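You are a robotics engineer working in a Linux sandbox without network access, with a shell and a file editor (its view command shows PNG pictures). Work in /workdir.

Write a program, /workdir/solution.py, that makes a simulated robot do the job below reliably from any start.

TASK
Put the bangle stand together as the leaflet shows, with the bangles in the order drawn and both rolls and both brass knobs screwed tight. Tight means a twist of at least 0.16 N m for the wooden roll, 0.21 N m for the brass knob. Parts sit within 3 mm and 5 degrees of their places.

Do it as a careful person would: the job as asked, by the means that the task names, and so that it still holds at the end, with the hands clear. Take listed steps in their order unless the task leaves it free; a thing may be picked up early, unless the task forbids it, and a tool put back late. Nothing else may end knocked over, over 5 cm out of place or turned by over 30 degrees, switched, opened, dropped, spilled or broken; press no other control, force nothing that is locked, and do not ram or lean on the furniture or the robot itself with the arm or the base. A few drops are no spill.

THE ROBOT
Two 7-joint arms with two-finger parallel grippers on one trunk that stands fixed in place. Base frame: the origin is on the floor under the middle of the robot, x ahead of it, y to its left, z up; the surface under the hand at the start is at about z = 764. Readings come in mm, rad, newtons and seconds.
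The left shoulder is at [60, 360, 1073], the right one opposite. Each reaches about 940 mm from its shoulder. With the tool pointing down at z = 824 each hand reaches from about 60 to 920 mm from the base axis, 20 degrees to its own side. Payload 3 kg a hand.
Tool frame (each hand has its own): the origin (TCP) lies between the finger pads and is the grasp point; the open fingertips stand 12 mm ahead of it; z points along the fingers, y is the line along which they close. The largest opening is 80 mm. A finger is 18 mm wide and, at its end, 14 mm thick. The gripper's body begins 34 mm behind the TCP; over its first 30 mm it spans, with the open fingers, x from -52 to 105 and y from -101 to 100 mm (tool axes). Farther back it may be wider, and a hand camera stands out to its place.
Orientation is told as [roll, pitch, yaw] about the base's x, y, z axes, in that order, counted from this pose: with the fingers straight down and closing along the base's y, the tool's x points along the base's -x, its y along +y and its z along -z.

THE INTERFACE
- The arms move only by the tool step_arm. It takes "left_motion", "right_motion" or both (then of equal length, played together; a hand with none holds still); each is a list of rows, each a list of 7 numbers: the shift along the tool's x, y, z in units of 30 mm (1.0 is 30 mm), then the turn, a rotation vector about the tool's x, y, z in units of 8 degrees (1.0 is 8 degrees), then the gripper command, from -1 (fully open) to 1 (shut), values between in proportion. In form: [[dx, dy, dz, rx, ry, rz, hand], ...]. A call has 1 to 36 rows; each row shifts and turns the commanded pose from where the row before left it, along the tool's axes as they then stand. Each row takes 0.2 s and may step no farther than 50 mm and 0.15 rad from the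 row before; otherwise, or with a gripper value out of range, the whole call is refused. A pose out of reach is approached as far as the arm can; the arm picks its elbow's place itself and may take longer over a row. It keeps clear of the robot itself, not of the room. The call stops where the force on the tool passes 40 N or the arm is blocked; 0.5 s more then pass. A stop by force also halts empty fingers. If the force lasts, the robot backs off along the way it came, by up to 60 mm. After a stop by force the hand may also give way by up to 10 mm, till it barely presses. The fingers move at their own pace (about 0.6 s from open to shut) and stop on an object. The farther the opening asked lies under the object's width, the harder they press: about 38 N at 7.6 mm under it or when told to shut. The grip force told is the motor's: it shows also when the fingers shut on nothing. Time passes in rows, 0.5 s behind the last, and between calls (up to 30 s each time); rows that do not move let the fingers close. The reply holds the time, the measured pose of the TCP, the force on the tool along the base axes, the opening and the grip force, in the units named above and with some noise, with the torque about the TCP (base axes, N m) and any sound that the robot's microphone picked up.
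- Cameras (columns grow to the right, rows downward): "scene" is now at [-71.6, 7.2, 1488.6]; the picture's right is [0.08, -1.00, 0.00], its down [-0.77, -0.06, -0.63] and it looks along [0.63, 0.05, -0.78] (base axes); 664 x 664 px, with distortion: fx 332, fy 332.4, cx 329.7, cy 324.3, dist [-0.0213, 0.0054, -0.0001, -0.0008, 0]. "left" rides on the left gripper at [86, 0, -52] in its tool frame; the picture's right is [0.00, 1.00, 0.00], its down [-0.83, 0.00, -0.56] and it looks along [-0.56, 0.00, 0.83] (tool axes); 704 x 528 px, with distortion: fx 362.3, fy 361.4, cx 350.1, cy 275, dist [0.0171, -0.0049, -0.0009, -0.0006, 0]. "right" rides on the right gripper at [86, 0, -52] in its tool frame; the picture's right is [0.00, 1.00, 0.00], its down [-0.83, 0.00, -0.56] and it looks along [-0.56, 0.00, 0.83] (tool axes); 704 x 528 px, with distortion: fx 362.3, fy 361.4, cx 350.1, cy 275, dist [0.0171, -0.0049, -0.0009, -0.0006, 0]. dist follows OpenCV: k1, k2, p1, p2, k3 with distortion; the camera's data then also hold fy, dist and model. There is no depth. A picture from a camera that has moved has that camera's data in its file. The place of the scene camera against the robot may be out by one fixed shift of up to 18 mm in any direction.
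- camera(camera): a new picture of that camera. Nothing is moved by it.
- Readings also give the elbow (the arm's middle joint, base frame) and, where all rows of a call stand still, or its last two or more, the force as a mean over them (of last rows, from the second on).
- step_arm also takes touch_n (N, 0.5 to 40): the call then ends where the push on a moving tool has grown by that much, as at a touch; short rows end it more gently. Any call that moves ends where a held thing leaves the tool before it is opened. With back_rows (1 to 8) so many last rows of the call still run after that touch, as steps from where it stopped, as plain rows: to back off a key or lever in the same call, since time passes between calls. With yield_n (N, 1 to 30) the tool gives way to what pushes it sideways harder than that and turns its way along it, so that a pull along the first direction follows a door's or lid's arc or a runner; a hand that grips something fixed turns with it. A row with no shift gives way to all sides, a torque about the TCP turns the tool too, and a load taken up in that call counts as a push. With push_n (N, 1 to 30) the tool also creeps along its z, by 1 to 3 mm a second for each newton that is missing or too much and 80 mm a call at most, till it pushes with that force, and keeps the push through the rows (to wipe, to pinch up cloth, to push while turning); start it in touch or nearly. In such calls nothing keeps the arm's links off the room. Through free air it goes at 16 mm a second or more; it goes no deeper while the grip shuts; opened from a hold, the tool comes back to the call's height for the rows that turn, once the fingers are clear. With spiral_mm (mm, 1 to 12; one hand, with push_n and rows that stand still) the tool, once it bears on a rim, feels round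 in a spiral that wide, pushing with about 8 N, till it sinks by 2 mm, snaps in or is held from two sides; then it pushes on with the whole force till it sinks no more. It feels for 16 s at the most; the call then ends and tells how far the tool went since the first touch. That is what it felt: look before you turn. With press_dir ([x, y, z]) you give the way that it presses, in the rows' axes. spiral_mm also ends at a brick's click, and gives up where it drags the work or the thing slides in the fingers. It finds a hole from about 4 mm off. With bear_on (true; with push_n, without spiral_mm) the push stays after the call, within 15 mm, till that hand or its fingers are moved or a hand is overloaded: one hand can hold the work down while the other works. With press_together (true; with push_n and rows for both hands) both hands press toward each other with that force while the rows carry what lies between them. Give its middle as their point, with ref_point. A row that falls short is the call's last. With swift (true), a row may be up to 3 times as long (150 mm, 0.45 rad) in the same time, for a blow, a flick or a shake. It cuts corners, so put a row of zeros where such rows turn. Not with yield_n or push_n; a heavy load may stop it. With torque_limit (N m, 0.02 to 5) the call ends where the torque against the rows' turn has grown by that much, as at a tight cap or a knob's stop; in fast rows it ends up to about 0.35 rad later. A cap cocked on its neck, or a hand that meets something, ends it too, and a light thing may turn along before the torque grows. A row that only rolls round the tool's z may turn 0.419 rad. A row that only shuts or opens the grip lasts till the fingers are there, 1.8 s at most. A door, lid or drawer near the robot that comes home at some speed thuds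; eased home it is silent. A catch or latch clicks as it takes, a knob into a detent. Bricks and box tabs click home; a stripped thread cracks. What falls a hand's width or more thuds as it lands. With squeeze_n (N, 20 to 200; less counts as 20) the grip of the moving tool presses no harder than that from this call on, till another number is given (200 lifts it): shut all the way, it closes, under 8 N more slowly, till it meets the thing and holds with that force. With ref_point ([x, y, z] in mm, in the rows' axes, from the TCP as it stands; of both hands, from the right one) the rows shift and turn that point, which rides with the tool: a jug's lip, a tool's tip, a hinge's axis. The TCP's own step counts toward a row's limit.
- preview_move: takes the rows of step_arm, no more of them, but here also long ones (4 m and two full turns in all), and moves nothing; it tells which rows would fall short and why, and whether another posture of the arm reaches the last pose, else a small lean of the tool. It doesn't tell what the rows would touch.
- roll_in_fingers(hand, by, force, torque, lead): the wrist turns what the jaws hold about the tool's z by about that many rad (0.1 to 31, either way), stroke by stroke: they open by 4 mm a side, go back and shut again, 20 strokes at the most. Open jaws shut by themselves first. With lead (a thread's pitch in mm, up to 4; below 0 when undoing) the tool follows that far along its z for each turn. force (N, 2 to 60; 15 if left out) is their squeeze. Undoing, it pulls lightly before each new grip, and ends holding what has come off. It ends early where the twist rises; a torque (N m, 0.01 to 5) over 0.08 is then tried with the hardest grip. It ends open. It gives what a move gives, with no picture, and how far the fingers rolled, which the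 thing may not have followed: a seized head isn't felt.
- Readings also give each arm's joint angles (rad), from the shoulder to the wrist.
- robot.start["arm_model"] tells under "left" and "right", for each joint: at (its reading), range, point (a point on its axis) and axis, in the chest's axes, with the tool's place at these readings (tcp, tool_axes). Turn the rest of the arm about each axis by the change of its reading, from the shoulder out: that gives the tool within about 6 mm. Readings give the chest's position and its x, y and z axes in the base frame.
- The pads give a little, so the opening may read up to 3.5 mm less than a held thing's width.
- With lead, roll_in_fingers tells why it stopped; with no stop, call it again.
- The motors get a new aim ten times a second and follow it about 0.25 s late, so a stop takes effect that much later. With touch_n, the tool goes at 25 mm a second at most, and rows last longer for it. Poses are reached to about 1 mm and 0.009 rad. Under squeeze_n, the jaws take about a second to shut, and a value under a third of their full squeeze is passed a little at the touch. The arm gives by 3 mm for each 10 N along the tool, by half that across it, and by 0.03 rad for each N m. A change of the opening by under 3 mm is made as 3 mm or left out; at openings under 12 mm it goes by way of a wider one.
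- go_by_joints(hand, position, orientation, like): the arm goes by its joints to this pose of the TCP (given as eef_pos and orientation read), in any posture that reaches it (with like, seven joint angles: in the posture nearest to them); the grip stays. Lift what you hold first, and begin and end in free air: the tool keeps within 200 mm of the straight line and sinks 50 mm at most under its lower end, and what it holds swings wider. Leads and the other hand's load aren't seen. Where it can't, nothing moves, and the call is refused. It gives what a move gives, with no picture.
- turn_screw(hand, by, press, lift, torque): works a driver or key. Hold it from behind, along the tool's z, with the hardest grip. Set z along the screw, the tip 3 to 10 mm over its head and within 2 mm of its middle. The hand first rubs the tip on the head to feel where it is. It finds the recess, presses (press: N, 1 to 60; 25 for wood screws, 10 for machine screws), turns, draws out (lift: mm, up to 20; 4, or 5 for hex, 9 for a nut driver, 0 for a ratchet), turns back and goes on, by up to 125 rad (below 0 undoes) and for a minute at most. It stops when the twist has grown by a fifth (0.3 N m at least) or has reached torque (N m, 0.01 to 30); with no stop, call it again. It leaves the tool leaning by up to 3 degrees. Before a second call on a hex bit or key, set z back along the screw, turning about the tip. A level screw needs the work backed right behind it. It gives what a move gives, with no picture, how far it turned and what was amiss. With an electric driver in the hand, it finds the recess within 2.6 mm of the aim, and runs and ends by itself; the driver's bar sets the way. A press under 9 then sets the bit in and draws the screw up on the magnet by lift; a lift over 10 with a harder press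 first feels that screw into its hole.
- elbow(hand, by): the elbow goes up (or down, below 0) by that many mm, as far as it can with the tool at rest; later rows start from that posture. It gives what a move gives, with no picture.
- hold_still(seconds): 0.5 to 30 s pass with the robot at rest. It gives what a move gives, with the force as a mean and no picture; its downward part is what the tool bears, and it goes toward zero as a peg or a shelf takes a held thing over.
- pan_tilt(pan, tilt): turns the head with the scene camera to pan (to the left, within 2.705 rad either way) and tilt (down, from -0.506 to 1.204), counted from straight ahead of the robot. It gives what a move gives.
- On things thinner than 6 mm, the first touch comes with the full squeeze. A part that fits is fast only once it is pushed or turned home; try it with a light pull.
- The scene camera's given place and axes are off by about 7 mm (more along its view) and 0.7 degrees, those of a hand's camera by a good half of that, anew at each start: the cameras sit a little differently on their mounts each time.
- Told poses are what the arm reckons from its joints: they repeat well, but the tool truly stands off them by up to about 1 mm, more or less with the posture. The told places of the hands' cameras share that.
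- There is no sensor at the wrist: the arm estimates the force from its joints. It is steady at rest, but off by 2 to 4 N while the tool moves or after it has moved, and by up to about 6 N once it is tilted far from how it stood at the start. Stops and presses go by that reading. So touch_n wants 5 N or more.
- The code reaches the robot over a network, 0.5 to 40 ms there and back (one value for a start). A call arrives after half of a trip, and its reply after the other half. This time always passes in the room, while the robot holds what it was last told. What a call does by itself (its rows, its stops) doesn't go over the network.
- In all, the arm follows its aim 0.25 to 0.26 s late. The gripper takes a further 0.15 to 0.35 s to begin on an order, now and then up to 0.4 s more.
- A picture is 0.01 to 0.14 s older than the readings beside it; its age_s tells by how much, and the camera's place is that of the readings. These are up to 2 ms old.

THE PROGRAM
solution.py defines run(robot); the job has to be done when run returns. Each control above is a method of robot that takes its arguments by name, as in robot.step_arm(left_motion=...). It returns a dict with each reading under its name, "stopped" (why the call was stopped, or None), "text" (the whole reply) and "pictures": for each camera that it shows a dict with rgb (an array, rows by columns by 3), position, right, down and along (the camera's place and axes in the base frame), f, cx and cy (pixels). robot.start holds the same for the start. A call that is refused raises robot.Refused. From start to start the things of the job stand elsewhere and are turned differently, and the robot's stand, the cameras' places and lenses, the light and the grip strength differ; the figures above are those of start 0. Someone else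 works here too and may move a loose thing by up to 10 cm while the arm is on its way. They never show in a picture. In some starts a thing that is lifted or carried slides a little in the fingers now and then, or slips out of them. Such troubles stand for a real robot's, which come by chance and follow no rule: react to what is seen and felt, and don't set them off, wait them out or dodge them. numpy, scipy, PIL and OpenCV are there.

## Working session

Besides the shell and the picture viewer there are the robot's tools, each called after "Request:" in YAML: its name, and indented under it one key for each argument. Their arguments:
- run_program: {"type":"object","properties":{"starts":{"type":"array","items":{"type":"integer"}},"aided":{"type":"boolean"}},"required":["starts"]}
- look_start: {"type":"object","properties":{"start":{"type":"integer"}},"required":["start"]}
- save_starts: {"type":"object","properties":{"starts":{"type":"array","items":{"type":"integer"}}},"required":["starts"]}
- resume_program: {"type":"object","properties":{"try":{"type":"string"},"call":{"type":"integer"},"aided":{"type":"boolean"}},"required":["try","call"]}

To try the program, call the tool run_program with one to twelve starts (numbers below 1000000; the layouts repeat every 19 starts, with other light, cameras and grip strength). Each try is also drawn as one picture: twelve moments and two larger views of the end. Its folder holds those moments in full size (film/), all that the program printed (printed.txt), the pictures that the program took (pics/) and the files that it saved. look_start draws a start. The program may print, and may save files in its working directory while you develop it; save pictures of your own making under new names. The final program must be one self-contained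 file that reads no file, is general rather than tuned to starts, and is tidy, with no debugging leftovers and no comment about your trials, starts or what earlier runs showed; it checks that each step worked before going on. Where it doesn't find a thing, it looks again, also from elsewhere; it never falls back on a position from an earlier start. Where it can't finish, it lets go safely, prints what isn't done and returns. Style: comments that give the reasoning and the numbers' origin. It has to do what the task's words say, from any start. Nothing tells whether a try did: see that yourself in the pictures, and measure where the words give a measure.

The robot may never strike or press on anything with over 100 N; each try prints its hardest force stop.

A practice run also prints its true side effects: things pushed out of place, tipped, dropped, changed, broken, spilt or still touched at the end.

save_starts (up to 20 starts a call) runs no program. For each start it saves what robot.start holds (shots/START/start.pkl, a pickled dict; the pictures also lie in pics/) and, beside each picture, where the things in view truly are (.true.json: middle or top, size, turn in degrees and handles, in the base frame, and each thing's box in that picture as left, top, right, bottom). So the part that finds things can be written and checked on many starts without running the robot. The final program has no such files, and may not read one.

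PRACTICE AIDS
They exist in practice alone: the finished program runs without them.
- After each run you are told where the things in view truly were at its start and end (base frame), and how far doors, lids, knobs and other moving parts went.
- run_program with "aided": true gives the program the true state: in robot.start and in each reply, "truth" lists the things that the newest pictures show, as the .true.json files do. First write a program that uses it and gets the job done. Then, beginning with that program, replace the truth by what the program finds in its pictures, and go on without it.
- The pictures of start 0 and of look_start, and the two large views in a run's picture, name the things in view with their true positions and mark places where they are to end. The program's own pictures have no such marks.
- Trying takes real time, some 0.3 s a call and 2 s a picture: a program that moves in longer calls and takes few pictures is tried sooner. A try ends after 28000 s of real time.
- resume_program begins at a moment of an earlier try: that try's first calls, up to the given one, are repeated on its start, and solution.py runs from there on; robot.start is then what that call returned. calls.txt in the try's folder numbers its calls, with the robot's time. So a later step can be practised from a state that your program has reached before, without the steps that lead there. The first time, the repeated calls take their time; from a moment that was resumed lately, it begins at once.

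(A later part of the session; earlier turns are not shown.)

Request:
run_program:
  starts: [202,203,204,205,206,207,208]
  aided: true

```text
start 202: the program ran to its end; ended at 32 s after 20 calls; force stops 0; side effects: none; picture: runs/016_start202/film.png
truly, at the start (base frame, mm): bangle stand base middle [595.0, -30.0, 789.0], turned -90.0 degrees; top bar middle [763.0, -44.0, 779.0], turned 112.0 degrees; red bangle middle [610.0, -210.0, 780.0], turned -90.0 degrees; yellow bangle middle [520.0, 245.0, 780.0], turned -90.0 degrees; green bangle middle [436.0, -280.0, 776.0], turned 20.0 degrees; blue bangle middle [610.0, 150.0, 780.0], turned -90.0 degrees; white bangle middle [419.0, -183.0, 771.0], turned -55.0 degrees; purple bangle middle [615.0, 245.0, 780.0], turned -90.0 degrees; wooden roll middle [775.0, 188.0, 794.0], turned 39.0 degrees; wooden roll middle [712.0, -225.0, 794.0], turned -125.0 degrees; brass knob middle [705.0, 220.0, 783.0], turned -90.0 degrees; brass knob middle [705.0, -280.0, 783.0], turned -90.0 degrees; bangle stand kit board middle [630.0, -30.0, 768.0], turned -90.0 degrees; rubber mallet middle [710.0, -500.0, 793.0], turned 6.0 degrees
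truly, at the end (base frame, mm): bangle stand base middle [595.0, -30.0, 789.0], turned -90.0 degrees; top bar middle [763.0, -44.0, 779.0], turned 112.0 degrees; red bangle middle [610.0, -210.0, 780.0], turned -90.0 degrees; yellow bangle middle [520.0, 245.0, 780.0], turned -90.0 degrees; green bangle middle [436.0, -280.0, 776.0], turned 20.0 degrees; blue bangle middle [610.0, 150.0, 780.0], turned -90.0 degrees; white bangle middle [419.0, -183.0, 771.0], turned -55.0 degrees; purple bangle middle [615.0, 245.0, 780.0], turned -90.0 degrees; wooden roll middle [775.0, 188.0, 794.0], turned 39.0 degrees; wooden roll middle [712.0, -225.0, 794.0], turned -125.0 degrees; brass knob middle [705.0, 220.0, 783.0], turned -90.0 degrees; brass knob middle [705.0, -280.0, 783.0], turned -90.0 degrees; yellow t-shirt middle [426.0, -678.0, 775.0], its own corners (two of the hem, then the upper outer ends) [[536.0, -650.0, 777.0], [535.0, -725.0, 772.0], [456.0, -744.0, 773.0], [455.0, -614.0, 775.0]], the middle of its top edge [538.0, -673.0, 773.0], 29% lying open; right tool box catch middle [688.0, -677.0, 896.0], turned to 0.0 degrees (shut 0.0, open 100.0)
truly, parts that move: right tool box catch turns from 0 (shut) to 100 (open) degrees: 0 at the start, 0 to 0 on the way, 0 at the end

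start 203: the program ran to its end; ended at 29 s after 20 calls; force stops 0; side effects: none; picture: runs/016_start203/film.png
truly, at the start (base frame, mm): bangle stand base middle [532.0, -134.0, 789.0], turned -91.0 degrees; top bar middle [714.0, -100.0, 779.0], turned -96.0 degrees; red bangle middle [545.0, -314.0, 780.0], turned -91.0 degrees; yellow bangle middle [461.0, 142.0, 780.0], turned -91.0 degrees; green bangle middle [421.0, -406.0, 780.0], turned -132.0 degrees; blue bangle middle [549.0, 46.0, 780.0], turned -91.0 degrees; white bangle middle [407.0, -297.0, 780.0], turned 161.0 degrees; purple bangle middle [556.0, 141.0, 780.0], turned -91.0 degrees; wooden roll middle [651.0, 45.0, 794.0], turned 158.0 degrees; wooden roll middle [709.0, -355.0, 794.0], turned 98.0 degrees; brass knob middle [645.0, 115.0, 783.0], turned -91.0 degrees; brass knob middle [639.0, -385.0, 783.0], turned -91.0 degrees; clear screwdriver middle [583.0, 654.0, 770.0], turned -87.0 degrees; right tool box catch middle [638.0, -777.0, 896.0], turned to 0.0 degrees (shut 0.0, open 100.0); white side panel middle [751.0, 607.0, 871.0], turned -77.0 degrees; rubber mallet middle [660.0, -600.0, 793.0], turned 6.0 degrees
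truly, at the end (base frame, mm): bangle stand base middle [532.0, -134.0, 789.0], turned -91.0 degrees; top bar middle [714.0, -100.0, 779.0], turned -96.0 degrees; red bangle middle [545.0, -314.0, 780.0], turned -91.0 degrees; yellow bangle middle [461.0, 142.0, 780.0], turned -91.0 degrees; green bangle middle [421.0, -406.0, 780.0], turned -132.0 degrees; blue bangle middle [549.0, 46.0, 780.0], turned -91.0 degrees; white bangle middle [407.0, -297.0, 780.0], turned 161.0 degrees; purple bangle middle [556.0, 141.0, 780.0], turned -91.0 degrees; wooden roll middle [651.0, 45.0, 794.0], turned 158.0 degrees; wooden roll middle [709.0, -355.0, 794.0], turned 98.0 degrees; brass knob middle [645.0, 115.0, 783.0], turned -91.0 degrees; brass knob middle [639.0, -385.0, 783.0], turned -91.0 degrees; yellow t-shirt middle [377.0, -777.0, 775.0], its own corners (two of the hem, then the upper outer ends) [[486.0, -750.0, 777.0], [485.0, -825.0, 772.0], [406.0, -844.0, 773.0], [406.0, -714.0, 775.0]], the middle of its top edge [488.0, -773.0, 773.0], 29% lying open; clear screwdriver middle [583.0, 654.0, 770.0], turned -87.0 degrees
truly, parts that move: right tool box catch turns from 0 (shut) to 100 (open) degrees: 0 at the start, 0 to 0 on the way, 0 at the end

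start 204: the program ran to its end; ended at 30 s after 20 calls; force stops 0; side effects: none; picture: runs/016_start204/film.png
truly, at the start (base frame, mm): bangle stand base middle [595.0, 20.0, 789.0], turned -90.0 degrees; top bar middle [766.0, 194.0, 779.0], turned 86.0 degrees; red bangle middle [610.0, -160.0, 780.0], turned -90.0 degrees; yellow bangle middle [520.0, 295.0, 780.0], turned -90.0 degrees; green bangle middle [550.0, -289.0, 780.0], turned 10.0 degrees; blue bangle middle [610.0, 200.0, 780.0], turned -90.0 degrees; white bangle middle [434.0, -201.0, 776.0], turned 29.0 degrees; purple bangle middle [615.0, 295.0, 780.0], turned -90.0 degrees; wooden roll middle [723.0, 11.0, 794.0], turned 167.0 degrees; wooden roll middle [779.0, -103.0, 794.0], turned -61.0 degrees; brass knob middle [705.0, 270.0, 783.0], turned -90.0 degrees; brass knob middle [705.0, -230.0, 783.0], turned -90.0 degrees; bangle stand kit board middle [630.0, 20.0, 768.0], turned -90.0 degrees; blue cloth middle [850.0, 495.0, 776.0], its own corners [[805.0, 543.0, 767.0], [801.0, 534.0, 773.0], [785.0, 524.0, 773.0], [803.0, 542.0, 785.0]], 29% lying open; rubber mallet middle [710.0, -450.0, 793.0], turned 6.0 degrees; bangle stand leaflet middle [947.0, 127.0, 897.0], turned -93.0 degrees
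truly, at the end (base frame, mm): bangle stand base middle [595.0, 20.0, 789.0], turned -90.0 degrees; top bar middle [766.0, 194.0, 779.0], turned 86.0 degrees; red bangle middle [610.0, -160.0, 780.0], turned -90.0 degrees; yellow bangle middle [520.0, 295.0, 780.0], turned -90.0 degrees; green bangle middle [550.0, -289.0, 780.0], turned 10.0 degrees; blue bangle middle [610.0, 200.0, 780.0], turned -90.0 degrees; white bangle middle [434.0, -201.0, 776.0], turned 29.0 degrees; purple bangle middle [615.0, 295.0, 780.0], turned -90.0 degrees; wooden roll middle [723.0, 11.0, 794.0], turned 167.0 degrees; wooden roll middle [779.0, -103.0, 794.0], turned -61.0 degrees; brass knob middle [705.0, 270.0, 783.0], turned -90.0 degrees; brass knob middle [705.0, -230.0, 783.0], turned -90.0 degrees; yellow t-shirt middle [426.0, -628.0, 775.0], its own corners (two of the hem, then the upper outer ends) [[536.0, -600.0, 777.0], [535.0, -675.0, 772.0], [456.0, -694.0, 773.0], [456.0, -564.0, 775.0]], the middle of its top edge [538.0, -623.0, 773.0], 29% lying open; right tool box catch middle [688.0, -627.0, 896.0], turned to 0.0 degrees (shut 0.0, open 100.0)
truly, parts that move: right tool box catch turns from 0 (shut) to 100 (open) degrees: 0 at the start, 0 to 0 on the way, 0 at the end

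start 205: the program ran to its end; ended at 32 s after 20 calls; force stops 0; side effects: none; picture: runs/016_start205/film.png
truly, at the start (base frame, mm): bangle stand base middle [545.0, -30.0, 789.0], turned -90.0 degrees; top bar middle [714.0, -76.0, 779.0], turned 92.0 degrees; red bangle middle [560.0, -210.0, 780.0], turned -90.0 degrees; yellow bangle middle [470.0, 245.0, 780.0], turned -90.0 degrees; green bangle middle [425.0, -195.0, 780.0], turned -111.0 degrees; blue bangle middle [560.0, 150.0, 780.0], turned -90.0 degrees; white bangle middle [329.0, -191.0, 771.0], turned 102.0 degrees; purple bangle middle [565.0, 245.0, 780.0], turned -90.0 degrees; wooden roll middle [637.0, 99.0, 794.0], turned 2.0 degrees; wooden roll middle [852.0, -216.0, 785.0], turned -172.0 degrees; brass knob middle [655.0, 220.0, 783.0], turned -90.0 degrees; brass knob middle [655.0, -280.0, 783.0], turned -90.0 degrees; bangle stand kit board middle [580.0, -30.0, 768.0], turned -90.0 degrees; bangle stand leaflet middle [891.0, 57.0, 897.0], turned -94.0 degrees; blue cloth middle [800.0, 445.0, 776.0], its own corners [[755.0, 493.0, 767.0], [751.0, 484.0, 773.0], [735.0, 474.0, 773.0], [753.0, 492.0, 785.0]], 29% lying open
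truly, at the end (base frame, mm): bangle stand base middle [545.0, -30.0, 789.0], turned -90.0 degrees; top bar middle [714.0, -76.0, 779.0], turned 92.0 degrees; red bangle middle [560.0, -210.0, 780.0], turned -90.0 degrees; yellow bangle middle [470.0, 245.0, 780.0], turned -90.0 degrees; green bangle middle [425.0, -195.0, 780.0], turned -111.0 degrees; blue bangle middle [560.0, 150.0, 780.0], turned -90.0 degrees; white bangle middle [329.0, -191.0, 771.0], turned 102.0 degrees; purple bangle middle [565.0, 245.0, 780.0], turned -90.0 degrees; wooden roll middle [637.0, 99.0, 794.0], turned 2.0 degrees; wooden roll middle [852.0, -216.0, 785.0], turned -172.0 degrees; brass knob middle [655.0, 220.0, 783.0], turned -90.0 degrees; brass knob middle [655.0, -280.0, 783.0], turned -90.0 degrees; yellow t-shirt middle [376.0, -678.0, 775.0], its own corners (two of the hem, then the upper outer ends) [[486.0, -650.0, 777.0], [485.0, -725.0, 772.0], [406.0, -744.0, 773.0], [405.0, -614.0, 775.0]], the middle of its top edge [488.0, -673.0, 773.0], 29% lying open
truly, parts that move: right tool box catch turns from 0 (shut) to 100 (open) degrees: 0 at the start, 0 to 0 on the way, 0 at the end

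start 206: the program ran to its end; ended at 33 s after 22 calls; force stops 0; side effects: none; picture: runs/016_start206/film.png
truly, at the start (base frame, mm): bangle stand base middle [545.0, -30.0, 789.0], turned -90.0 degrees; top bar middle [687.0, -29.0, 779.0], turned 45.0 degrees; red bangle middle [560.0, -210.0, 780.0], turned -90.0 degrees; yellow bangle middle [470.0, 245.0, 780.0], turned -90.0 degrees; green bangle middle [450.0, -354.0, 780.0], turned 69.0 degrees; blue bangle middle [560.0, 150.0, 780.0], turned -90.0 degrees; white bangle middle [316.0, -276.0, 771.0], turned -89.0 degrees; purple bangle middle [565.0, 245.0, 780.0], turned -90.0 degrees; wooden roll middle [719.0, 90.0, 794.0], turned -79.0 degrees; wooden roll middle [700.0, -182.0, 794.0], turned -32.0 degrees; brass knob middle [655.0, 220.0, 783.0], turned -90.0 degrees; brass knob middle [655.0, -280.0, 783.0], turned -90.0 degrees; bangle stand leaflet middle [907.0, 72.0, 897.0], turned -83.0 degrees; bangle stand kit board middle [580.0, -30.0, 768.0], turned -90.0 degrees; blue cloth middle [800.0, 445.0, 776.0], its own corners [[755.0, 494.0, 767.0], [750.0, 484.0, 773.0], [735.0, 474.0, 773.0], [752.0, 492.0, 785.0]], 29% lying open; rubber mallet middle [660.0, -500.0, 793.0], turned 6.0 degrees
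truly, at the end (base frame, mm): bangle stand base middle [545.0, -30.0, 789.0], turned -90.0 degrees; top bar middle [687.0, -29.0, 779.0], turned 45.0 degrees; red bangle middle [560.0, -210.0, 780.0], turned -90.0 degrees; yellow bangle middle [470.0, 245.0, 780.0], turned -90.0 degrees; green bangle middle [450.0, -354.0, 780.0], turned 69.0 degrees; blue bangle middle [560.0, 150.0, 780.0], turned -90.0 degrees; white bangle middle [316.0, -276.0, 771.0], turned -89.0 degrees; purple bangle middle [565.0, 245.0, 780.0], turned -90.0 degrees; wooden roll middle [719.0, 90.0, 794.0], turned -79.0 degrees; wooden roll middle [700.0, -182.0, 794.0], turned -32.0 degrees; brass knob middle [655.0, 220.0, 783.0], turned -90.0 degrees; brass knob middle [655.0, -280.0, 783.0], turned -90.0 degrees; yellow t-shirt middle [377.0, -677.0, 775.0], its own corners (two of the hem, then the upper outer ends) [[486.0, -650.0, 777.0], [485.0, -725.0, 772.0], [406.0, -744.0, 773.0], [406.0, -614.0, 775.0]], the middle of its top edge [488.0, -673.0, 773.0], 29% lying open
truly, parts that move: right tool box catch turns from 0 (shut) to 100 (open) degrees: 0 at the start, 0 to 0 on the way, 0 at the end

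start 207: the program ran to its end; ended at 33 s after 20 calls; force stops 0; side effects: none; picture: runs/016_start207/film.png
truly, at the start (base frame, mm): bangle stand base middle [645.0, -80.0, 789.0], turned -90.0 degrees; top bar middle [812.0, -120.0, 779.0], turned 112.0 degrees; red bangle middle [660.0, -260.0, 780.0], turned -90.0 degrees; yellow bangle middle [570.0, 195.0, 780.0], turned -90.0 degrees; green bangle middle [587.0, -425.0, 780.0], turned -74.0 degrees; blue bangle middle [660.0, 100.0, 780.0], turned -90.0 degrees; white bangle middle [530.0, -241.0, 780.0], turned -45.0 degrees; purple bangle middle [665.0, 195.0, 780.0], turned -90.0 degrees; wooden roll middle [757.0, 35.0, 794.0], turned -68.0 degrees; wooden roll middle [797.0, -267.0, 794.0], turned 11.0 degrees; brass knob middle [755.0, 170.0, 783.0], turned -90.0 degrees; brass knob middle [755.0, -330.0, 783.0], turned -90.0 degrees; bangle stand kit board middle [680.0, -80.0, 768.0], turned -90.0 degrees; bangle stand leaflet middle [984.0, 13.0, 897.0], turned -88.0 degrees; blue cloth middle [900.0, 395.0, 776.0], its own corners [[855.0, 443.0, 767.0], [851.0, 434.0, 773.0], [835.0, 424.0, 773.0], [853.0, 442.0, 785.0]], 29% lying open
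truly, at the end (base frame, mm): bangle stand base middle [645.0, -80.0, 789.0], turned -90.0 degrees; top bar middle [812.0, -120.0, 779.0], turned 112.0 degrees; red bangle middle [660.0, -260.0, 780.0], turned -90.0 degrees; yellow bangle middle [570.0, 195.0, 780.0], turned -90.0 degrees; green bangle middle [587.0, -425.0, 780.0], turned -74.0 degrees; blue bangle middle [660.0, 100.0, 780.0], turned -90.0 degrees; white bangle middle [530.0, -241.0, 780.0], turned -45.0 degrees; purple bangle middle [665.0, 195.0, 780.0], turned -90.0 degrees; wooden roll middle [757.0, 35.0, 794.0], turned -68.0 degrees; wooden roll middle [797.0, -267.0, 794.0], turned 11.0 degrees; brass knob middle [755.0, 170.0, 783.0], turned -90.0 degrees; brass knob middle [755.0, -330.0, 783.0], turned -90.0 degrees; yellow t-shirt middle [476.0, -728.0, 775.0], its own corners (two of the hem, then the upper outer ends) [[586.0, -700.0, 777.0], [585.0, -775.0, 772.0], [506.0, -794.0, 773.0], [505.0, -664.0, 775.0]], the middle of its top edge [588.0, -723.0, 773.0], 29% lying open

start 208: the program ran to its end; ended at 31 s after 20 calls; force stops 0; side effects: none; picture: runs/016_start208/film.png
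truly, at the start (base frame, mm): bangle stand base middle [545.0, 20.0, 789.0], turned -90.0 degrees; top bar middle [696.0, -12.0, 779.0], turned 60.0 degrees; red bangle middle [560.0, -160.0, 780.0], turned -90.0 degrees; yellow bangle middle [470.0, 295.0, 780.0], turned -90.0 degrees; green bangle middle [500.0, -295.0, 780.0], turned 144.0 degrees; blue bangle middle [560.0, 200.0, 780.0], turned -90.0 degrees; white bangle middle [404.0, -294.0, 779.0], turned -24.0 degrees; purple bangle middle [565.0, 295.0, 780.0], turned -90.0 degrees; wooden roll middle [655.0, 185.0, 817.0], turned -90.0 degrees; wooden roll middle [718.0, -194.0, 794.0], turned -46.0 degrees; brass knob middle [655.0, 270.0, 783.0], turned -90.0 degrees; brass knob middle [655.0, -230.0, 783.0], turned -90.0 degrees; rubber mallet middle [660.0, -450.0, 793.0], turned 6.0 degrees; bangle stand kit board middle [580.0, 20.0, 768.0], turned -90.0 degrees; right tool box catch middle [638.0, -627.0, 896.0], turned to 0.0 degrees (shut 0.0, open 100.0); bangle stand leaflet middle [897.0, 130.0, 897.0], turned -84.0 degrees
truly, at the end (base frame, mm): bangle stand base middle [545.0, 20.0, 789.0], turned -90.0 degrees; top bar middle [696.0, -12.0, 779.0], turned 60.0 degrees; red bangle middle [560.0, -160.0, 780.0], turned -90.0 degrees; yellow bangle middle [470.0, 295.0, 780.0], turned -90.0 degrees; green bangle middle [500.0, -295.0, 780.0], turned 144.0 degrees; blue bangle middle [560.0, 200.0, 780.0], turned -90.0 degrees; white bangle middle [404.0, -294.0, 779.0], turned -24.0 degrees; purple bangle middle [565.0, 295.0, 780.0], turned -90.0 degrees; wooden roll middle [655.0, 185.0, 817.0], turned -90.0 degrees; wooden roll middle [718.0, -194.0, 794.0], turned -46.0 degrees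; brass knob middle [655.0, 270.0, 783.0], turned -90.0 degrees; brass knob middle [655.0, -230.0, 783.0], turned -90.0 degrees; yellow t-shirt middle [376.0, -628.0, 775.0], its own corners (two of the hem, then the upper outer ends) [[486.0, -600.0, 777.0], [485.0, -675.0, 772.0], [406.0, -694.0, 773.0], [406.0, -564.0, 775.0]], the middle of its top edge [488.0, -623.0, 773.0], 29% lying open; right tool box catch middle [638.0, -627.0, 896.0], turned to 0.0 degrees (shut 0.0, open 100.0)
truly, parts that move: right tool box catch turns from 0 (shut) to 100 (open) degrees: 0 at the start, 0 to 0 on the way, 0 at the end
```

```bash
cd /workdir/dev; cat build.sh; cat a_geo.py b_shapes.py c_fit.py
```

```text
#!/bin/sh
cd /workdir/dev
cat a_geo.py b_shapes.py c_fit.py d_see.py e_arm.py f_plan.py g_job.py "$@" > ../solution.py
python3 -m py_compile ../solution.py && python3 -m pyflakes ../solution.py 2>/dev/null; rm -rf ../__pycache__
"""Puts the bangle stand together: rolls, bangles, top bar, knobs.

Lengths are in mm, angles in rad unless a name says degrees. A pose is a 4 x 4 matrix.
"""
import collections
import functools
import heapq
import itertools

import cv2
import numpy as np
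from scipy.ndimage import maximum_filter
from scipy.spatial import ConvexHull, cKDTree
from scipy.spatial.transform import Rotation

X, Y, Z = np.eye(3)
DEG = np.pi / 180


# ---------------------------------------------------------------- geometry

def pose(position=(0, 0, 0), turn=(0, 0, 0)):
    """The pose with this position and this rotation (a matrix or a rotation vector)."""
    result = np.eye(4)
    turn = np.asarray(turn, float)
    result[:3, :3] = turn if turn.ndim == 2 else cv2.Rodrigues(turn)[0]
    result[:3, 3] = position
    return result


def inverse(frame):
    return np.linalg.inv(frame)


def apply(frame, points):
    return np.asarray(points, float) @ frame[:3, :3].T + frame[:3, 3]


def shifted(frame, by):
    return pose(frame[:3, 3] + by, frame[:3, :3])


def raised(frame, by):
    return shifted(frame, by * Z)


def spun(frame, angle, about=None):
    """The pose turned about the vertical through a point (its own origin if none is given)."""
    about = frame[:3, 3] if about is None else about
    return pose(about, angle * Z) @ shifted(frame, -about)


def unit(vector):
    return vector / (np.linalg.norm(vector) + 1e-12)


def rotation_vector(frame):
    return Rotation.from_matrix(frame[:3, :3]).as_rotvec()


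def heading(vector):
    return np.arctan2(vector[1], vector[0])


def wrapped(angle):
    return (angle + np.pi) % (2 * np.pi) - np.pi


def lean(frame):
    """The angle between a part's own z and the vertical."""
    return np.arccos(np.clip(frame[2, 2], -1, 1))


def apart(a, b):
    """The level distance between two poses."""
    return np.linalg.norm(a[:2, 3] - b[:2, 3])


def circle(radius, z, x=0, y=0, sides=48):
    angle = np.linspace(0, 2 * np.pi, sides + 1)
    return np.c_[x + radius * np.cos(angle), y + radius * np.sin(angle), np.full(sides + 1, z)]


def turned(profile, x=0, y=0, sides=48):
    """The corners of a solid of revolution with the profile [(radius, z), ...]."""
    return np.vstack([circle(radius, z, x, y, sides) for radius, z in profile])


def outline(half_x, half_y, z, radius=0):
    """A closed rectangle, its corners rounded by the radius."""
    ring = circle(radius, z, sides=24)
    corners = [ring[6 * i:6 * i + (7 if radius else 1)] + [sx * (half_x - radius), sy * (half_y - radius), 0]
               for i, (sx, sy) in enumerate([(1, 1), (-1, 1), (-1, -1), (1, -1)])]
    return np.vstack(corners + [corners[0][:1]])


def box(xs, ys, zs):
    return np.array(list(itertools.product(xs, ys, zs)), float)


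def along(lines, spacing):
    """Evenly spaced points on polylines, and the lines' directions there."""
    starts = np.vstack([line[:-1] for line in lines])
    steps = np.vstack([np.diff(line, axis=0) for line in lines])
    lengths = np.linalg.norm(steps, axis=1) + 1e-9
    ends = np.cumsum(lengths)
    marks = np.arange(spacing / 2, ends[-1], spacing)
    index = np.searchsorted(ends, marks)
    directions = steps[index] / lengths[index, None]
    return starts[index] + directions * (marks - ends[index] + lengths[index])[:, None], directions


class Shape:
    """A thing as convex solids, whose silhouettes are edges in a picture, and further sharp lines.

    A ring has a bore (radius, height of its upper rim), through which one can look.
    """

    def __init__(self, solids, lines=(), bore=None):
        self.solids, self.lines, self.bore = solids, list(lines), bore
        self.faces = [np.unique(ConvexHull(solid).equations.round(5), axis=0) for solid in solids]
        self.corners = np.vstack(self.solids + self.lines)
        self.low, self.high = self.corners.min(0), self.corners.max(0)
        self.middle = (self.low + self.high) / 2

    def skin(self):
        """Points about 3 mm apart all over the surface."""
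        random, points = np.random.default_rng(0), [self.corners]
        for solid in self.solids:
            for triangle in solid[ConvexHull(solid).simplices]:
                area = np.linalg.norm(np.cross(*(triangle[1:] - triangle[0]))) / 2
                points.append(random.dirichlet([0.7] * 3, int(area / 3) + 1) @ triangle)
        points = np.vstack(points)
        return points[np.unique((points / 3).round(), axis=0, return_index=True)[1]]

    def core(self):
        """Points well inside the material, at which a picture shows the thing's colour."""
        if self.bore:
            return circle(self.bore[0] + 1.4, 0.7 * self.bore[1], sides=32)
        body = self.solids[0]
        return body.mean(0) + 0.6 * (self.skin[::len(self.skin) // 60] - body.mean(0))

    def edges(self, eye, spacing):
        """Points on the edges that an eye sees, and the edges' directions (all in the thing's frame)."""
        lines = list(self.lines)
        for solid in self.solids:
            rays = solid - eye
            ahead = (rays / np.linalg.norm(rays, axis=1, keepdims=True)).mean(0)
            flat = rays @ np.linalg.svd(ahead[None])[2][1:].T / np.maximum(rays @ ahead, 1)[:, None]
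            rim = cv2.convexHull(np.float32(100 * flat), returnPoints=False)[:, 0]
            lines.append(solid[np.r_[rim, rim[0]]])
        points, directions = along(lines, spacing)
        shown = ~self.hides(points, eye, -0.25)
        return points[shown], directions[shown]

    def hides(self, points, eye, margin):
        """Which sight lines pass through the solids grown by the margin (all in the thing's frame)."""
        hidden = np.zeros(len(points), bool)
        for faces in self.faces:
            outside = points @ faces[:, :3].T + faces[:, 3] - margin
            rate = (eye - points) @ faces[:, :3].T + 1e-9
            crossing = -outside / rate
            enter = np.where(rate < 0, crossing, 0).max(1).clip(0)
            hidden |= enter < np.where(rate > 0, crossing, 1).min(1)
        if self.bore:
            radius, top = self.bore
            at_rim = points + (eye - points) * ((top - points[:, 2]) / (eye[2] - points[:, 2]))[:, None]
            hidden &= np.maximum(np.hypot(*points.T[:2]), np.hypot(*at_rim.T[:2])) > radius + 0.05
        return hidden


# ---------------------------------------------------------------- the kit and the hand
# All sizes were measured in close pictures. A part's frame lies in the middle of its underside,
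# z up as it sits in the finished stand, y along the base or the bar.

TABLE_Z = 764
BOARD_HALF, BOARD_HEIGHT = (170, 380), 9
BASE_HEIGHT, BASE_STUD, STUD_Y, STUD_RADIUS, TIP_RADIUS = 20, 12, 58, 4.1, 3.1
ROLL_RADIUS, ROLL_BODY, ROLL_LENGTH = 21, 66, 89
BANGLE_RADIUS, BANGLE_HEIGHT = 30, 14
BAR_HALF, BAR_HEIGHT = (16, 82), 12
KNOB_RADIUS, KNOB_BAND, KNOB_HEIGHT = 14, 11.3, 21
LEAFLET_SLANT = pose(Z, 27 * DEG * Y)


def stud(z0, z1, y=0):
    return turned([(STUD_RADIUS, z0), (STUD_RADIUS, z1 - 2), (TIP_RADIUS, z1)], y=y, sides=16)


SHAPES = {
    # The board's short edges count three times, as its grain looks much like the long ones.
    'board': Shape([np.vstack([outline(*BOARD_HALF, z) for z in (0, BOARD_HEIGHT)])],
                   [outline(*BOARD_HALF, BOARD_HEIGHT)[i:i + 2] for i in (0, 2, 0, 2)]),
    'base': Shape([np.vstack([outline(52 - cut, 110 - cut, z, 26 - cut)
                              for cut, z in [(1, 0), (0, 1), (0, BASE_HEIGHT - 2.7), (2.7, BASE_HEIGHT)]])]
                  + [stud(BASE_HEIGHT, BASE_HEIGHT + BASE_STUD, y) for y in (STUD_Y, -STUD_Y)],
                  [circle(TIP_RADIUS, BASE_HEIGHT + BASE_STUD, y=y) for y in (STUD_Y, -STUD_Y)]),
    'roll': Shape([turned([(ROLL_RADIUS, 0), (ROLL_RADIUS, ROLL_BODY - 4), (17, ROLL_BODY)]),
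                   stud(ROLL_BODY, ROLL_LENGTH)],
                  [circle(ROLL_RADIUS, z) for z in (0, 14, ROLL_BODY - 4)]
                  + [circle(5, 0), circle(17, ROLL_BODY), circle(TIP_RADIUS, ROLL_LENGTH)]),
    'bangle': Shape([turned([(28.4, 0), (29.3, 0.9), (29.3, BANGLE_HEIGHT - 0.9), (28.4, BANGLE_HEIGHT)])],
                    [circle(26.6, z) for z in (0.4, BANGLE_HEIGHT - 0.4)], bore=(26.6, BANGLE_HEIGHT - 0.4)),
    'bar': Shape([np.vstack([outline(*BAR_HALF, z) for z in (0, BAR_HEIGHT)])],
                 [outline(*BAR_HALF, BAR_HEIGHT)] + [circle(5.2, BAR_HEIGHT, y=y) for y in (STUD_Y, -STUD_Y)]),
    'knob': Shape([turned([(KNOB_RADIUS, 0)] + [(KNOB_RADIUS * np.cos(a), KNOB_BAND + 10 * np.sin(a))
                                                 for a in np.linspace(0, 1.5, 9)], sides=32)],
                  [circle(KNOB_RADIUS, KNOB_BAND), circle(KNOB_RADIUS, 0), circle(4.5, 0)]),
    # The leaflet (A3) leans back by 27 degrees; its lines are the frames of its lower pictures.
    'leaflet': Shape([apply(LEAFLET_SLANT, box((0, 2), (-210, 210), (3, 297)))],
                     [apply(LEAFLET_SLANT, line) for line in
                      [[(0, y, 10), (0, y, 187)] for y in (-200, -67, 67, 200)]
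                      + [[(0, -200, z), (0, 200, z)] for z in (10, 99, 187)]]),
}


@functools.lru_cache
def stand_shape(kinds):
    """Some of base, rolls (the left one first) and bar, on their seats, as one thing."""
    seats = {'base': [(0, 0, 0)], 'roll': [(0, y, BASE_HEIGHT) for y in (STUD_Y, -STUD_Y)],
             'bar': [(0, 0, BASE_HEIGHT + ROLL_BODY)]}
    placed = [(SHAPES[kind], seats[kind].pop(0)) for kind in kinds]
    return Shape([solid + seat for shape, seat in placed for solid in shape.solids],
                 [line + seat for shape, seat in placed for line in shape.lines])


def mirrored(pieces, gap):
    """Both fingers' pieces, given for one finger with y counted from the face of its pad."""
    return [(piece + gap / 2 * Y) * [1, side, 1] for piece in pieces for side in (1, -1)]


FINGER = [box((-9, 9), (0, 14), (-8, 12)),
          np.vstack([box((-9, 9), (6, 16), (-8,)), box((-11, 11), (10, 27), (-37,))])]

# The fingers' sharp edges as the hand's camera sees them, from which its true place is found.
FINGER_EDGES = [np.array(line, float) for line in (
    [(9, 0, 10.3), (9, 14.45, 10.3), (9, 14.45, -5)], [(9, 9.35, 10.3), (9, 9.35, -5)],
    [(9, 8.2, -5), (-8, 8.2, -5), (-8, 1, -5)], [(9, 16.45, -6), (9, 26.7, -21)])]
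CAMERA_MOUNT = pose([86.4, 0, -52.4], -34.25 * DEG * Y) @ pose(turn=90 * DEG * Z)


@functools.lru_cache
def hand_boxes(gap):
    """The corners of boxes round the fingers and, with 3 mm to spare, the body, cable box, camera and wrist."""
    fingers = [box((-9, 9), (0, 14.5), (-8, 12)), box((-10, 10), (2, 21), (-15, -8)), box((-11, 11), (6, 27), (-34, -15))]
    return np.array(mirrored(fingers, gap) + [
        box((-24, 24), (-104, 104), (-108, -31)), box((-55, -21), (-28, 28), (-108, -44)),
        box((21, 111), (-27, 27), (-93, -51)), box((-53, 53), (-53, 53), (-270, -108))])


# ---------------------------------------------------------------- fitting shapes to pictures

# A map of all of the table that the arms reach.
CELL = 2
MAP_CORNER = np.array([140, -720])
MAP_POINTS = np.dstack([*np.mgrid[MAP_CORNER[0]:1200:CELL, MAP_CORNER[1]:720:CELL],
                        np.full((530, 720), TABLE_Z)]).astype(np.float32)


class View:
    """A picture with its camera (x right, y down, z along the view) and the hand that it shows."""

    # Changes of hue count double: shadows and wood grain are mostly changes of brightness.
    OPPONENT = np.float32([[1 / 3, 1 / 3, 1 / 3], [1.5, -1.5, 0], [0, 1.5, -1.5]])

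    def __init__(self, hand, picture, camera, tool, gap):
        self.hand, self.lens = hand, picture
        self.camera, self.tool, self.gap = camera, tool, gap
        self.rgb = cv2.GaussianBlur(np.float32(picture['rgb']), (0, 0), 0.7)
        self.tone = cv2.transform(np.log(self.rgb + 12), self.OPPONENT)
        self.fingers = Shape(mirrored(FINGER, gap))
        # What rides with the camera and hides things from it, as (shape, pose, margin).
        self.riding = [(self.fingers, tool, 1.5)]

    def project(self, points):
        seen = (points - self.camera[:3, 3]) @ self.camera[:3, :3]
        depth = np.maximum(seen[..., 2], 1)
        x, y = np.clip(seen[..., 0] / depth, -3, 3), np.clip(seen[..., 1] / depth, -3, 3)
        k1, k2, p1, p2, _ = self.lens['dist']
        r2 = np.minimum(x * x + y * y, 2.5)
        radial = 1 + k1 * r2 + k2 * r2 * r2
        u = x * radial + 2 * p1 * x * y + p2 * (r2 + 2 * x * x)
        v = y * radial + 2 * p2 * x * y + p1 * (r2 + 2 * y * y)
        return np.stack([self.lens['cx'] + self.lens['f'] * u, self.lens['cy'] + self.lens['fy'] * v], -1)

    def inside(self, pixels, border=4):
        return ((pixels > border) & (pixels < np.array(self.rgb.shape[1::-1]) - 1 - border)).all(-1)

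    def open_to(self, points, others):
        """Which points are in the picture and behind none of the others."""
        clear = self.inside(self.project(points))
        for shape, frame, margin in others:
            back = inverse(frame)
            clear &= ~shape.hides(apply(back, points), apply(back, self.camera[:3, 3]), margin)
        return clear

    def from_above(self, image):
        """The image laid on the table's map, and where on the map it shows the table."""
        pixels = self.project(MAP_POINTS)
        shown = np.ones(self.rgb.shape[:2], np.float32)
        for solid in self.fingers.solids:
            cv2.fillConvexPoly(shown, cv2.convexHull(np.int32(self.project(apply(self.tool, solid)))), 0)
        shown = cv2.erode(shown, np.ones((13, 13)))
        ahead = (MAP_POINTS - self.camera[:3, 3]) @ self.camera[:3, 2] > 0
        # Blur first, as a cell of the map covers several pixels of a close picture.
        blur = 0.4 * CELL * self.lens['f'] / (self.camera[2, 3] - TABLE_Z)
        return (sample(cv2.GaussianBlur(image, (0, 0), blur), pixels),
                ahead & self.inside(pixels) & (sample(shown, pixels) > 0.5))

    def grain(self):
        """For each cell of the map: cosine and sine of twice an edge's direction, and 1 if it is seen."""
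        tone, shown = self.from_above(self.tone)
        dx, dy = np.gradient(tone, axis=(0, 1))
        energy = (dx * dx + dy * dy).sum(2) + 0.04 ** 2
        field = np.dstack([(dy * dy - dx * dx).sum(2) / energy, -2 * (dx * dy).sum(2) / energy, np.ones_like(energy)])
        field[[0, -1]] = field[:, [0, -1]] = 0
        return np.float32(cv2.GaussianBlur(field * shown[..., None], (0, 0), 1.0))


def sample(image, pixels):
    return cv2.remap(image, np.float32(pixels), None, cv2.INTER_LINEAR, borderMode=cv2.BORDER_REPLICATE)


def edges_seen(shape, frame, view, others):
    """Points about 5 pixels apart on the edges that the view should show, and their directions."""
    eye = apply(inverse(frame), view.camera[:3, 3])
    points, directions = shape.edges(eye, 5 * np.linalg.norm(eye - shape.middle) / view.lens['f'])
    points, directions = apply(frame, points), directions @ frame[:3, :3].T
    shown = view.open_to(points, others)
    return points[shown], directions[shown]


def edge_evidence(points, directions, view, pivot, reach):
    """Searches the picture across each edge point, up to the reach (pixels) to either side.

    Gives the offsets and strengths (0 to 1) of the steps found there, and how far each point
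    goes across its edge for a small shift and turn of the thing about the pivot.
    """
    pixels = view.project(points)
    flow = view.project(points[:, None] + 0.01 * np.eye(3)) - pixels[:, None]
    tangent = np.einsum('nk,nkj->nj', directions, flow)
    tangent /= np.linalg.norm(tangent, axis=1, keepdims=True) + 1e-12
    normal = tangent[:, ::-1] * [1, -1]
    by_shift = np.einsum('nkj,nj->nk', flow, normal) / 0.01
    slope = np.c_[by_shift, np.cross(points - pivot, by_shift)]

    offsets = np.arange(-reach - 2, reach + 3.)
    line = pixels[:, None] + offsets[:, None] * normal[:, None]
    tones = [sample(view.tone, line + side * tangent[:, None]) for side in (-2, -1, 0, 1, 2)]
    profile = np.mean(tones, 0)
    step = np.linalg.norm(profile[:, 2:] - profile[:, :-2], axis=2) / 2
    lengthwise = np.linalg.norm(tones[0] + tones[1] - tones[3] - tones[4], axis=2)[:, 2:-2] / 6
    before, here, after = step[:, :-2], step[:, 1:-1], step[:, 2:]
    peak = (here > before) & (here >= after)
    # A step of 3 % a pixel is twice the pictures' grain; an edge that runs aslant is another edge.
    strength = peak * here ** 2 / (here ** 2 + 0.03 ** 2 + 6 * lengthwise ** 2)
    # On a logarithmic scale a blurred edge seems shifted to its dark side; adding the brightness undoes that.
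    logs = np.log(step + 1e-4)
    bend = np.maximum(2 * logs[:, 1:-1] - logs[:, :-2] - logs[:, 2:], 0.15)
    between = peak * (logs[:, 2:] - logs[:, :-2] + profile[:, 3:-1, 0] - profile[:, 1:-3, 0]) / (2 * bend)
    best = np.argsort(-strength, axis=1)[:, :max(4, reach)]
    return np.take_along_axis(offsets[2:-2] + between, best, 1), np.take_along_axis(strength, best, 1), slope


def best_change(offsets, strengths, slope, home, blur, tries):
    """The change of the pose that lays most edge points on steps of the picture.

    The slope is per unit of the expected error, and home is the change back to the expected pose.
    """
    def agreement(changes, width):
        miss = offsets - (changes @ slope.T)[..., None]
        return strengths * np.exp(-0.5 * (miss / width) ** 2)

    def merit(changes, width):
        return agreement(changes, width).max(2).mean(1) - 0.008 * ((changes - home) ** 2).sum(1)

    changes = np.zeros((1, 6))
    if tries:
        drawn = np.vstack([changes, home + np.random.default_rng(0).normal(size=(tries, 6))])
        changes = drawn[np.argsort(-merit(np.float32(drawn), blur))[:12]]
    for width in np.geomspace(blur, 0.8, 10):
        weights = agreement(changes, width)
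        weights /= weights.sum(2, keepdims=True) + 0.15
        # Neighbouring points err alike, so about eight of them count as one measurement.
        normal = np.einsum('cn,ni,nj->cij', weights.sum(2), slope, slope) / (8 * width ** 2) + np.eye(6)
        pull = (weights * offsets).sum(2) @ slope / (8 * width ** 2) + home
        changes = np.linalg.solve(normal, pull[..., None])[..., 0]
    best = changes[np.argmax(merit(changes, 1.0))]
    return best, agreement(best[None], 1.0).max(2)[0]


def fit(shape, guess, views, error, axes=None, others=(), fingers=True):
    """Fits a shape's pose to the views. Gives the pose and the share of its edges that were found.

    The error is that expected of the guess: three shifts and three turns (degrees) along the axes.
    """
    axes = np.eye(3) if axes is None else axes[:3, :3]
    scale = np.kron(np.eye(2), axes) * (np.array(error) * [1, 1, 1, DEG, DEG, DEG])
    frame, total, score = guess, np.zeros(6), 0
    pivot = apply(guess, shape.middle)
    for tries in (1500, 300, 0):
        reach = 4
        seen = [(view, *edges_seen(shape, frame, view, [*others, *view.riding * fingers]))
                for view in views]
        seen = [each for each in seen if len(each[1]) > 8]
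        if sum(len(points) for _, points, _ in seen) < 20:
            return frame, 0
        middle = apply(frame, shape.middle)
        if tries:
            spread = max(np.linalg.norm(edge_evidence(p[::4], d[::4], view, middle, 1)[2] @ scale, axis=1).mean()
                         for view, p, d in seen)
            reach = int(np.clip(2.5 * spread * (1 if tries > 1000 else 0.3), 5, 45))
        found = [edge_evidence(points, directions, view, middle, reach) for view, points, directions in seen]
        offsets, strengths, slope = [np.float32(np.vstack(each)) for each in zip(*found)]
        thin = slice(None, None, 1 + len(slope) // 150 if tries else 1)
        change, agreed = best_change(offsets[thin], strengths[thin], (slope @ scale)[thin], -total,
                                     max(1.2, reach / 8), tries)
        total = total + change
        step = scale @ total
        frame = pose(pivot + step[:3], step[3:]) @ pose(-pivot) @ guess
        score = agreed.mean()
    return frame, score


def likely_poses(shape, stances, views, low, high, count):
    """Slides the shape over the table between two corners, in each stance, and gives the best places."""
    step, tile = 4, 40
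    xs, ys = np.arange(low[0], high[0], step), np.arange(low[1], high[1], step)
    sums = np.zeros((len(stances), len(xs), len(ys), 2), np.float32)
    for view, i, j in itertools.product(views, range(0, len(xs), tile), range(0, len(ys), tile)):
        # Within one tile the camera sees nearly the same edges of the shape.
        eye, x, y = view.camera[:3, 3], xs[i:i + tile], ys[j:j + tile]
        centre = np.array([x.mean(), y.mean(), TABLE_Z + BOARD_HEIGHT / 2])
        if not view.inside(view.project(centre), -150):
            continue
        for total, stance in zip(sums, stances):
            frame = shifted(stance, centre)
            points, directions = shape.edges(apply(inverse(frame), eye), np.ptp(shape.corners, axis=0).max() / 10)
            rays, directions = apply(frame, points) - eye, directions @ frame[:3, :3].T
            rays, directions = rays[rays[:, 2] < -30], directions[rays[:, 2] < -30]
            angle = 2 * heading((directions - rays * directions[:, 2:] / rays[:, 2:]).T)
            stretch = (TABLE_Z - eye[2]) / rays[:, 2:]
            rows, columns = [np.int32((eye[k] + (rays[:, k, None] + line - centre[k]) * stretch - MAP_CORNER[k]) / CELL
                                      + 0.5).clip(0, MAP_POINTS.shape[k] - 1) for k, line in enumerate((x, y))]
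            met = view.grain.reshape(-1, 3).take(rows[:, :, None] * MAP_POINTS.shape[1] + columns[:, None], axis=0)
            weights = np.zeros((len(rays), 3, 2), np.float32)
            weights[:, 0, 0], weights[:, 1, 0], weights[:, 2, 1] = np.cos(angle), np.sin(angle), 1
            total[i:i + tile, j:j + tile] += np.tensordot(met, weights, ([0, 3], [0, 1])) / max(len(rays), 1)
    scores = sums[..., 0] / (sums[..., 1] + 0.5)
    peaks = np.argwhere((scores > 0.05) & (scores == maximum_filter(scores, (3, 7, 7))))
    peaks = peaks[np.argsort(-scores[tuple(peaks.T)])[:count]]
    return [shifted(stances[k], (xs[i], ys[j], 0)) for k, i, j in peaks]


def true_mount(view):
    """The camera's pose on the hand, from where it sees the fingers. Gives it with the fit's score."""
    shape = Shape([], mirrored(FINGER_EDGES, view.gap))
    # The camera may sit up to 7 mm and 0.6 degrees off its drawing.
    frame, _ = max((fit(shape, view.tool @ pose(offset), [view], (2, 2, 2, 0.3, 0.3, 0.3), view.tool, fingers=False)
                    for offset in box(*[(-4, 0, 4)] * 3)), key=lambda result: result[1])
    frame, score = fit(shape, pose(frame[:3, 3], view.tool[:3, :3]), [view], (3, 3, 3, 0.3, 0.3, 0.3), view.tool,
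                       fingers=False)
    return inverse(frame) @ view.camera, score
```

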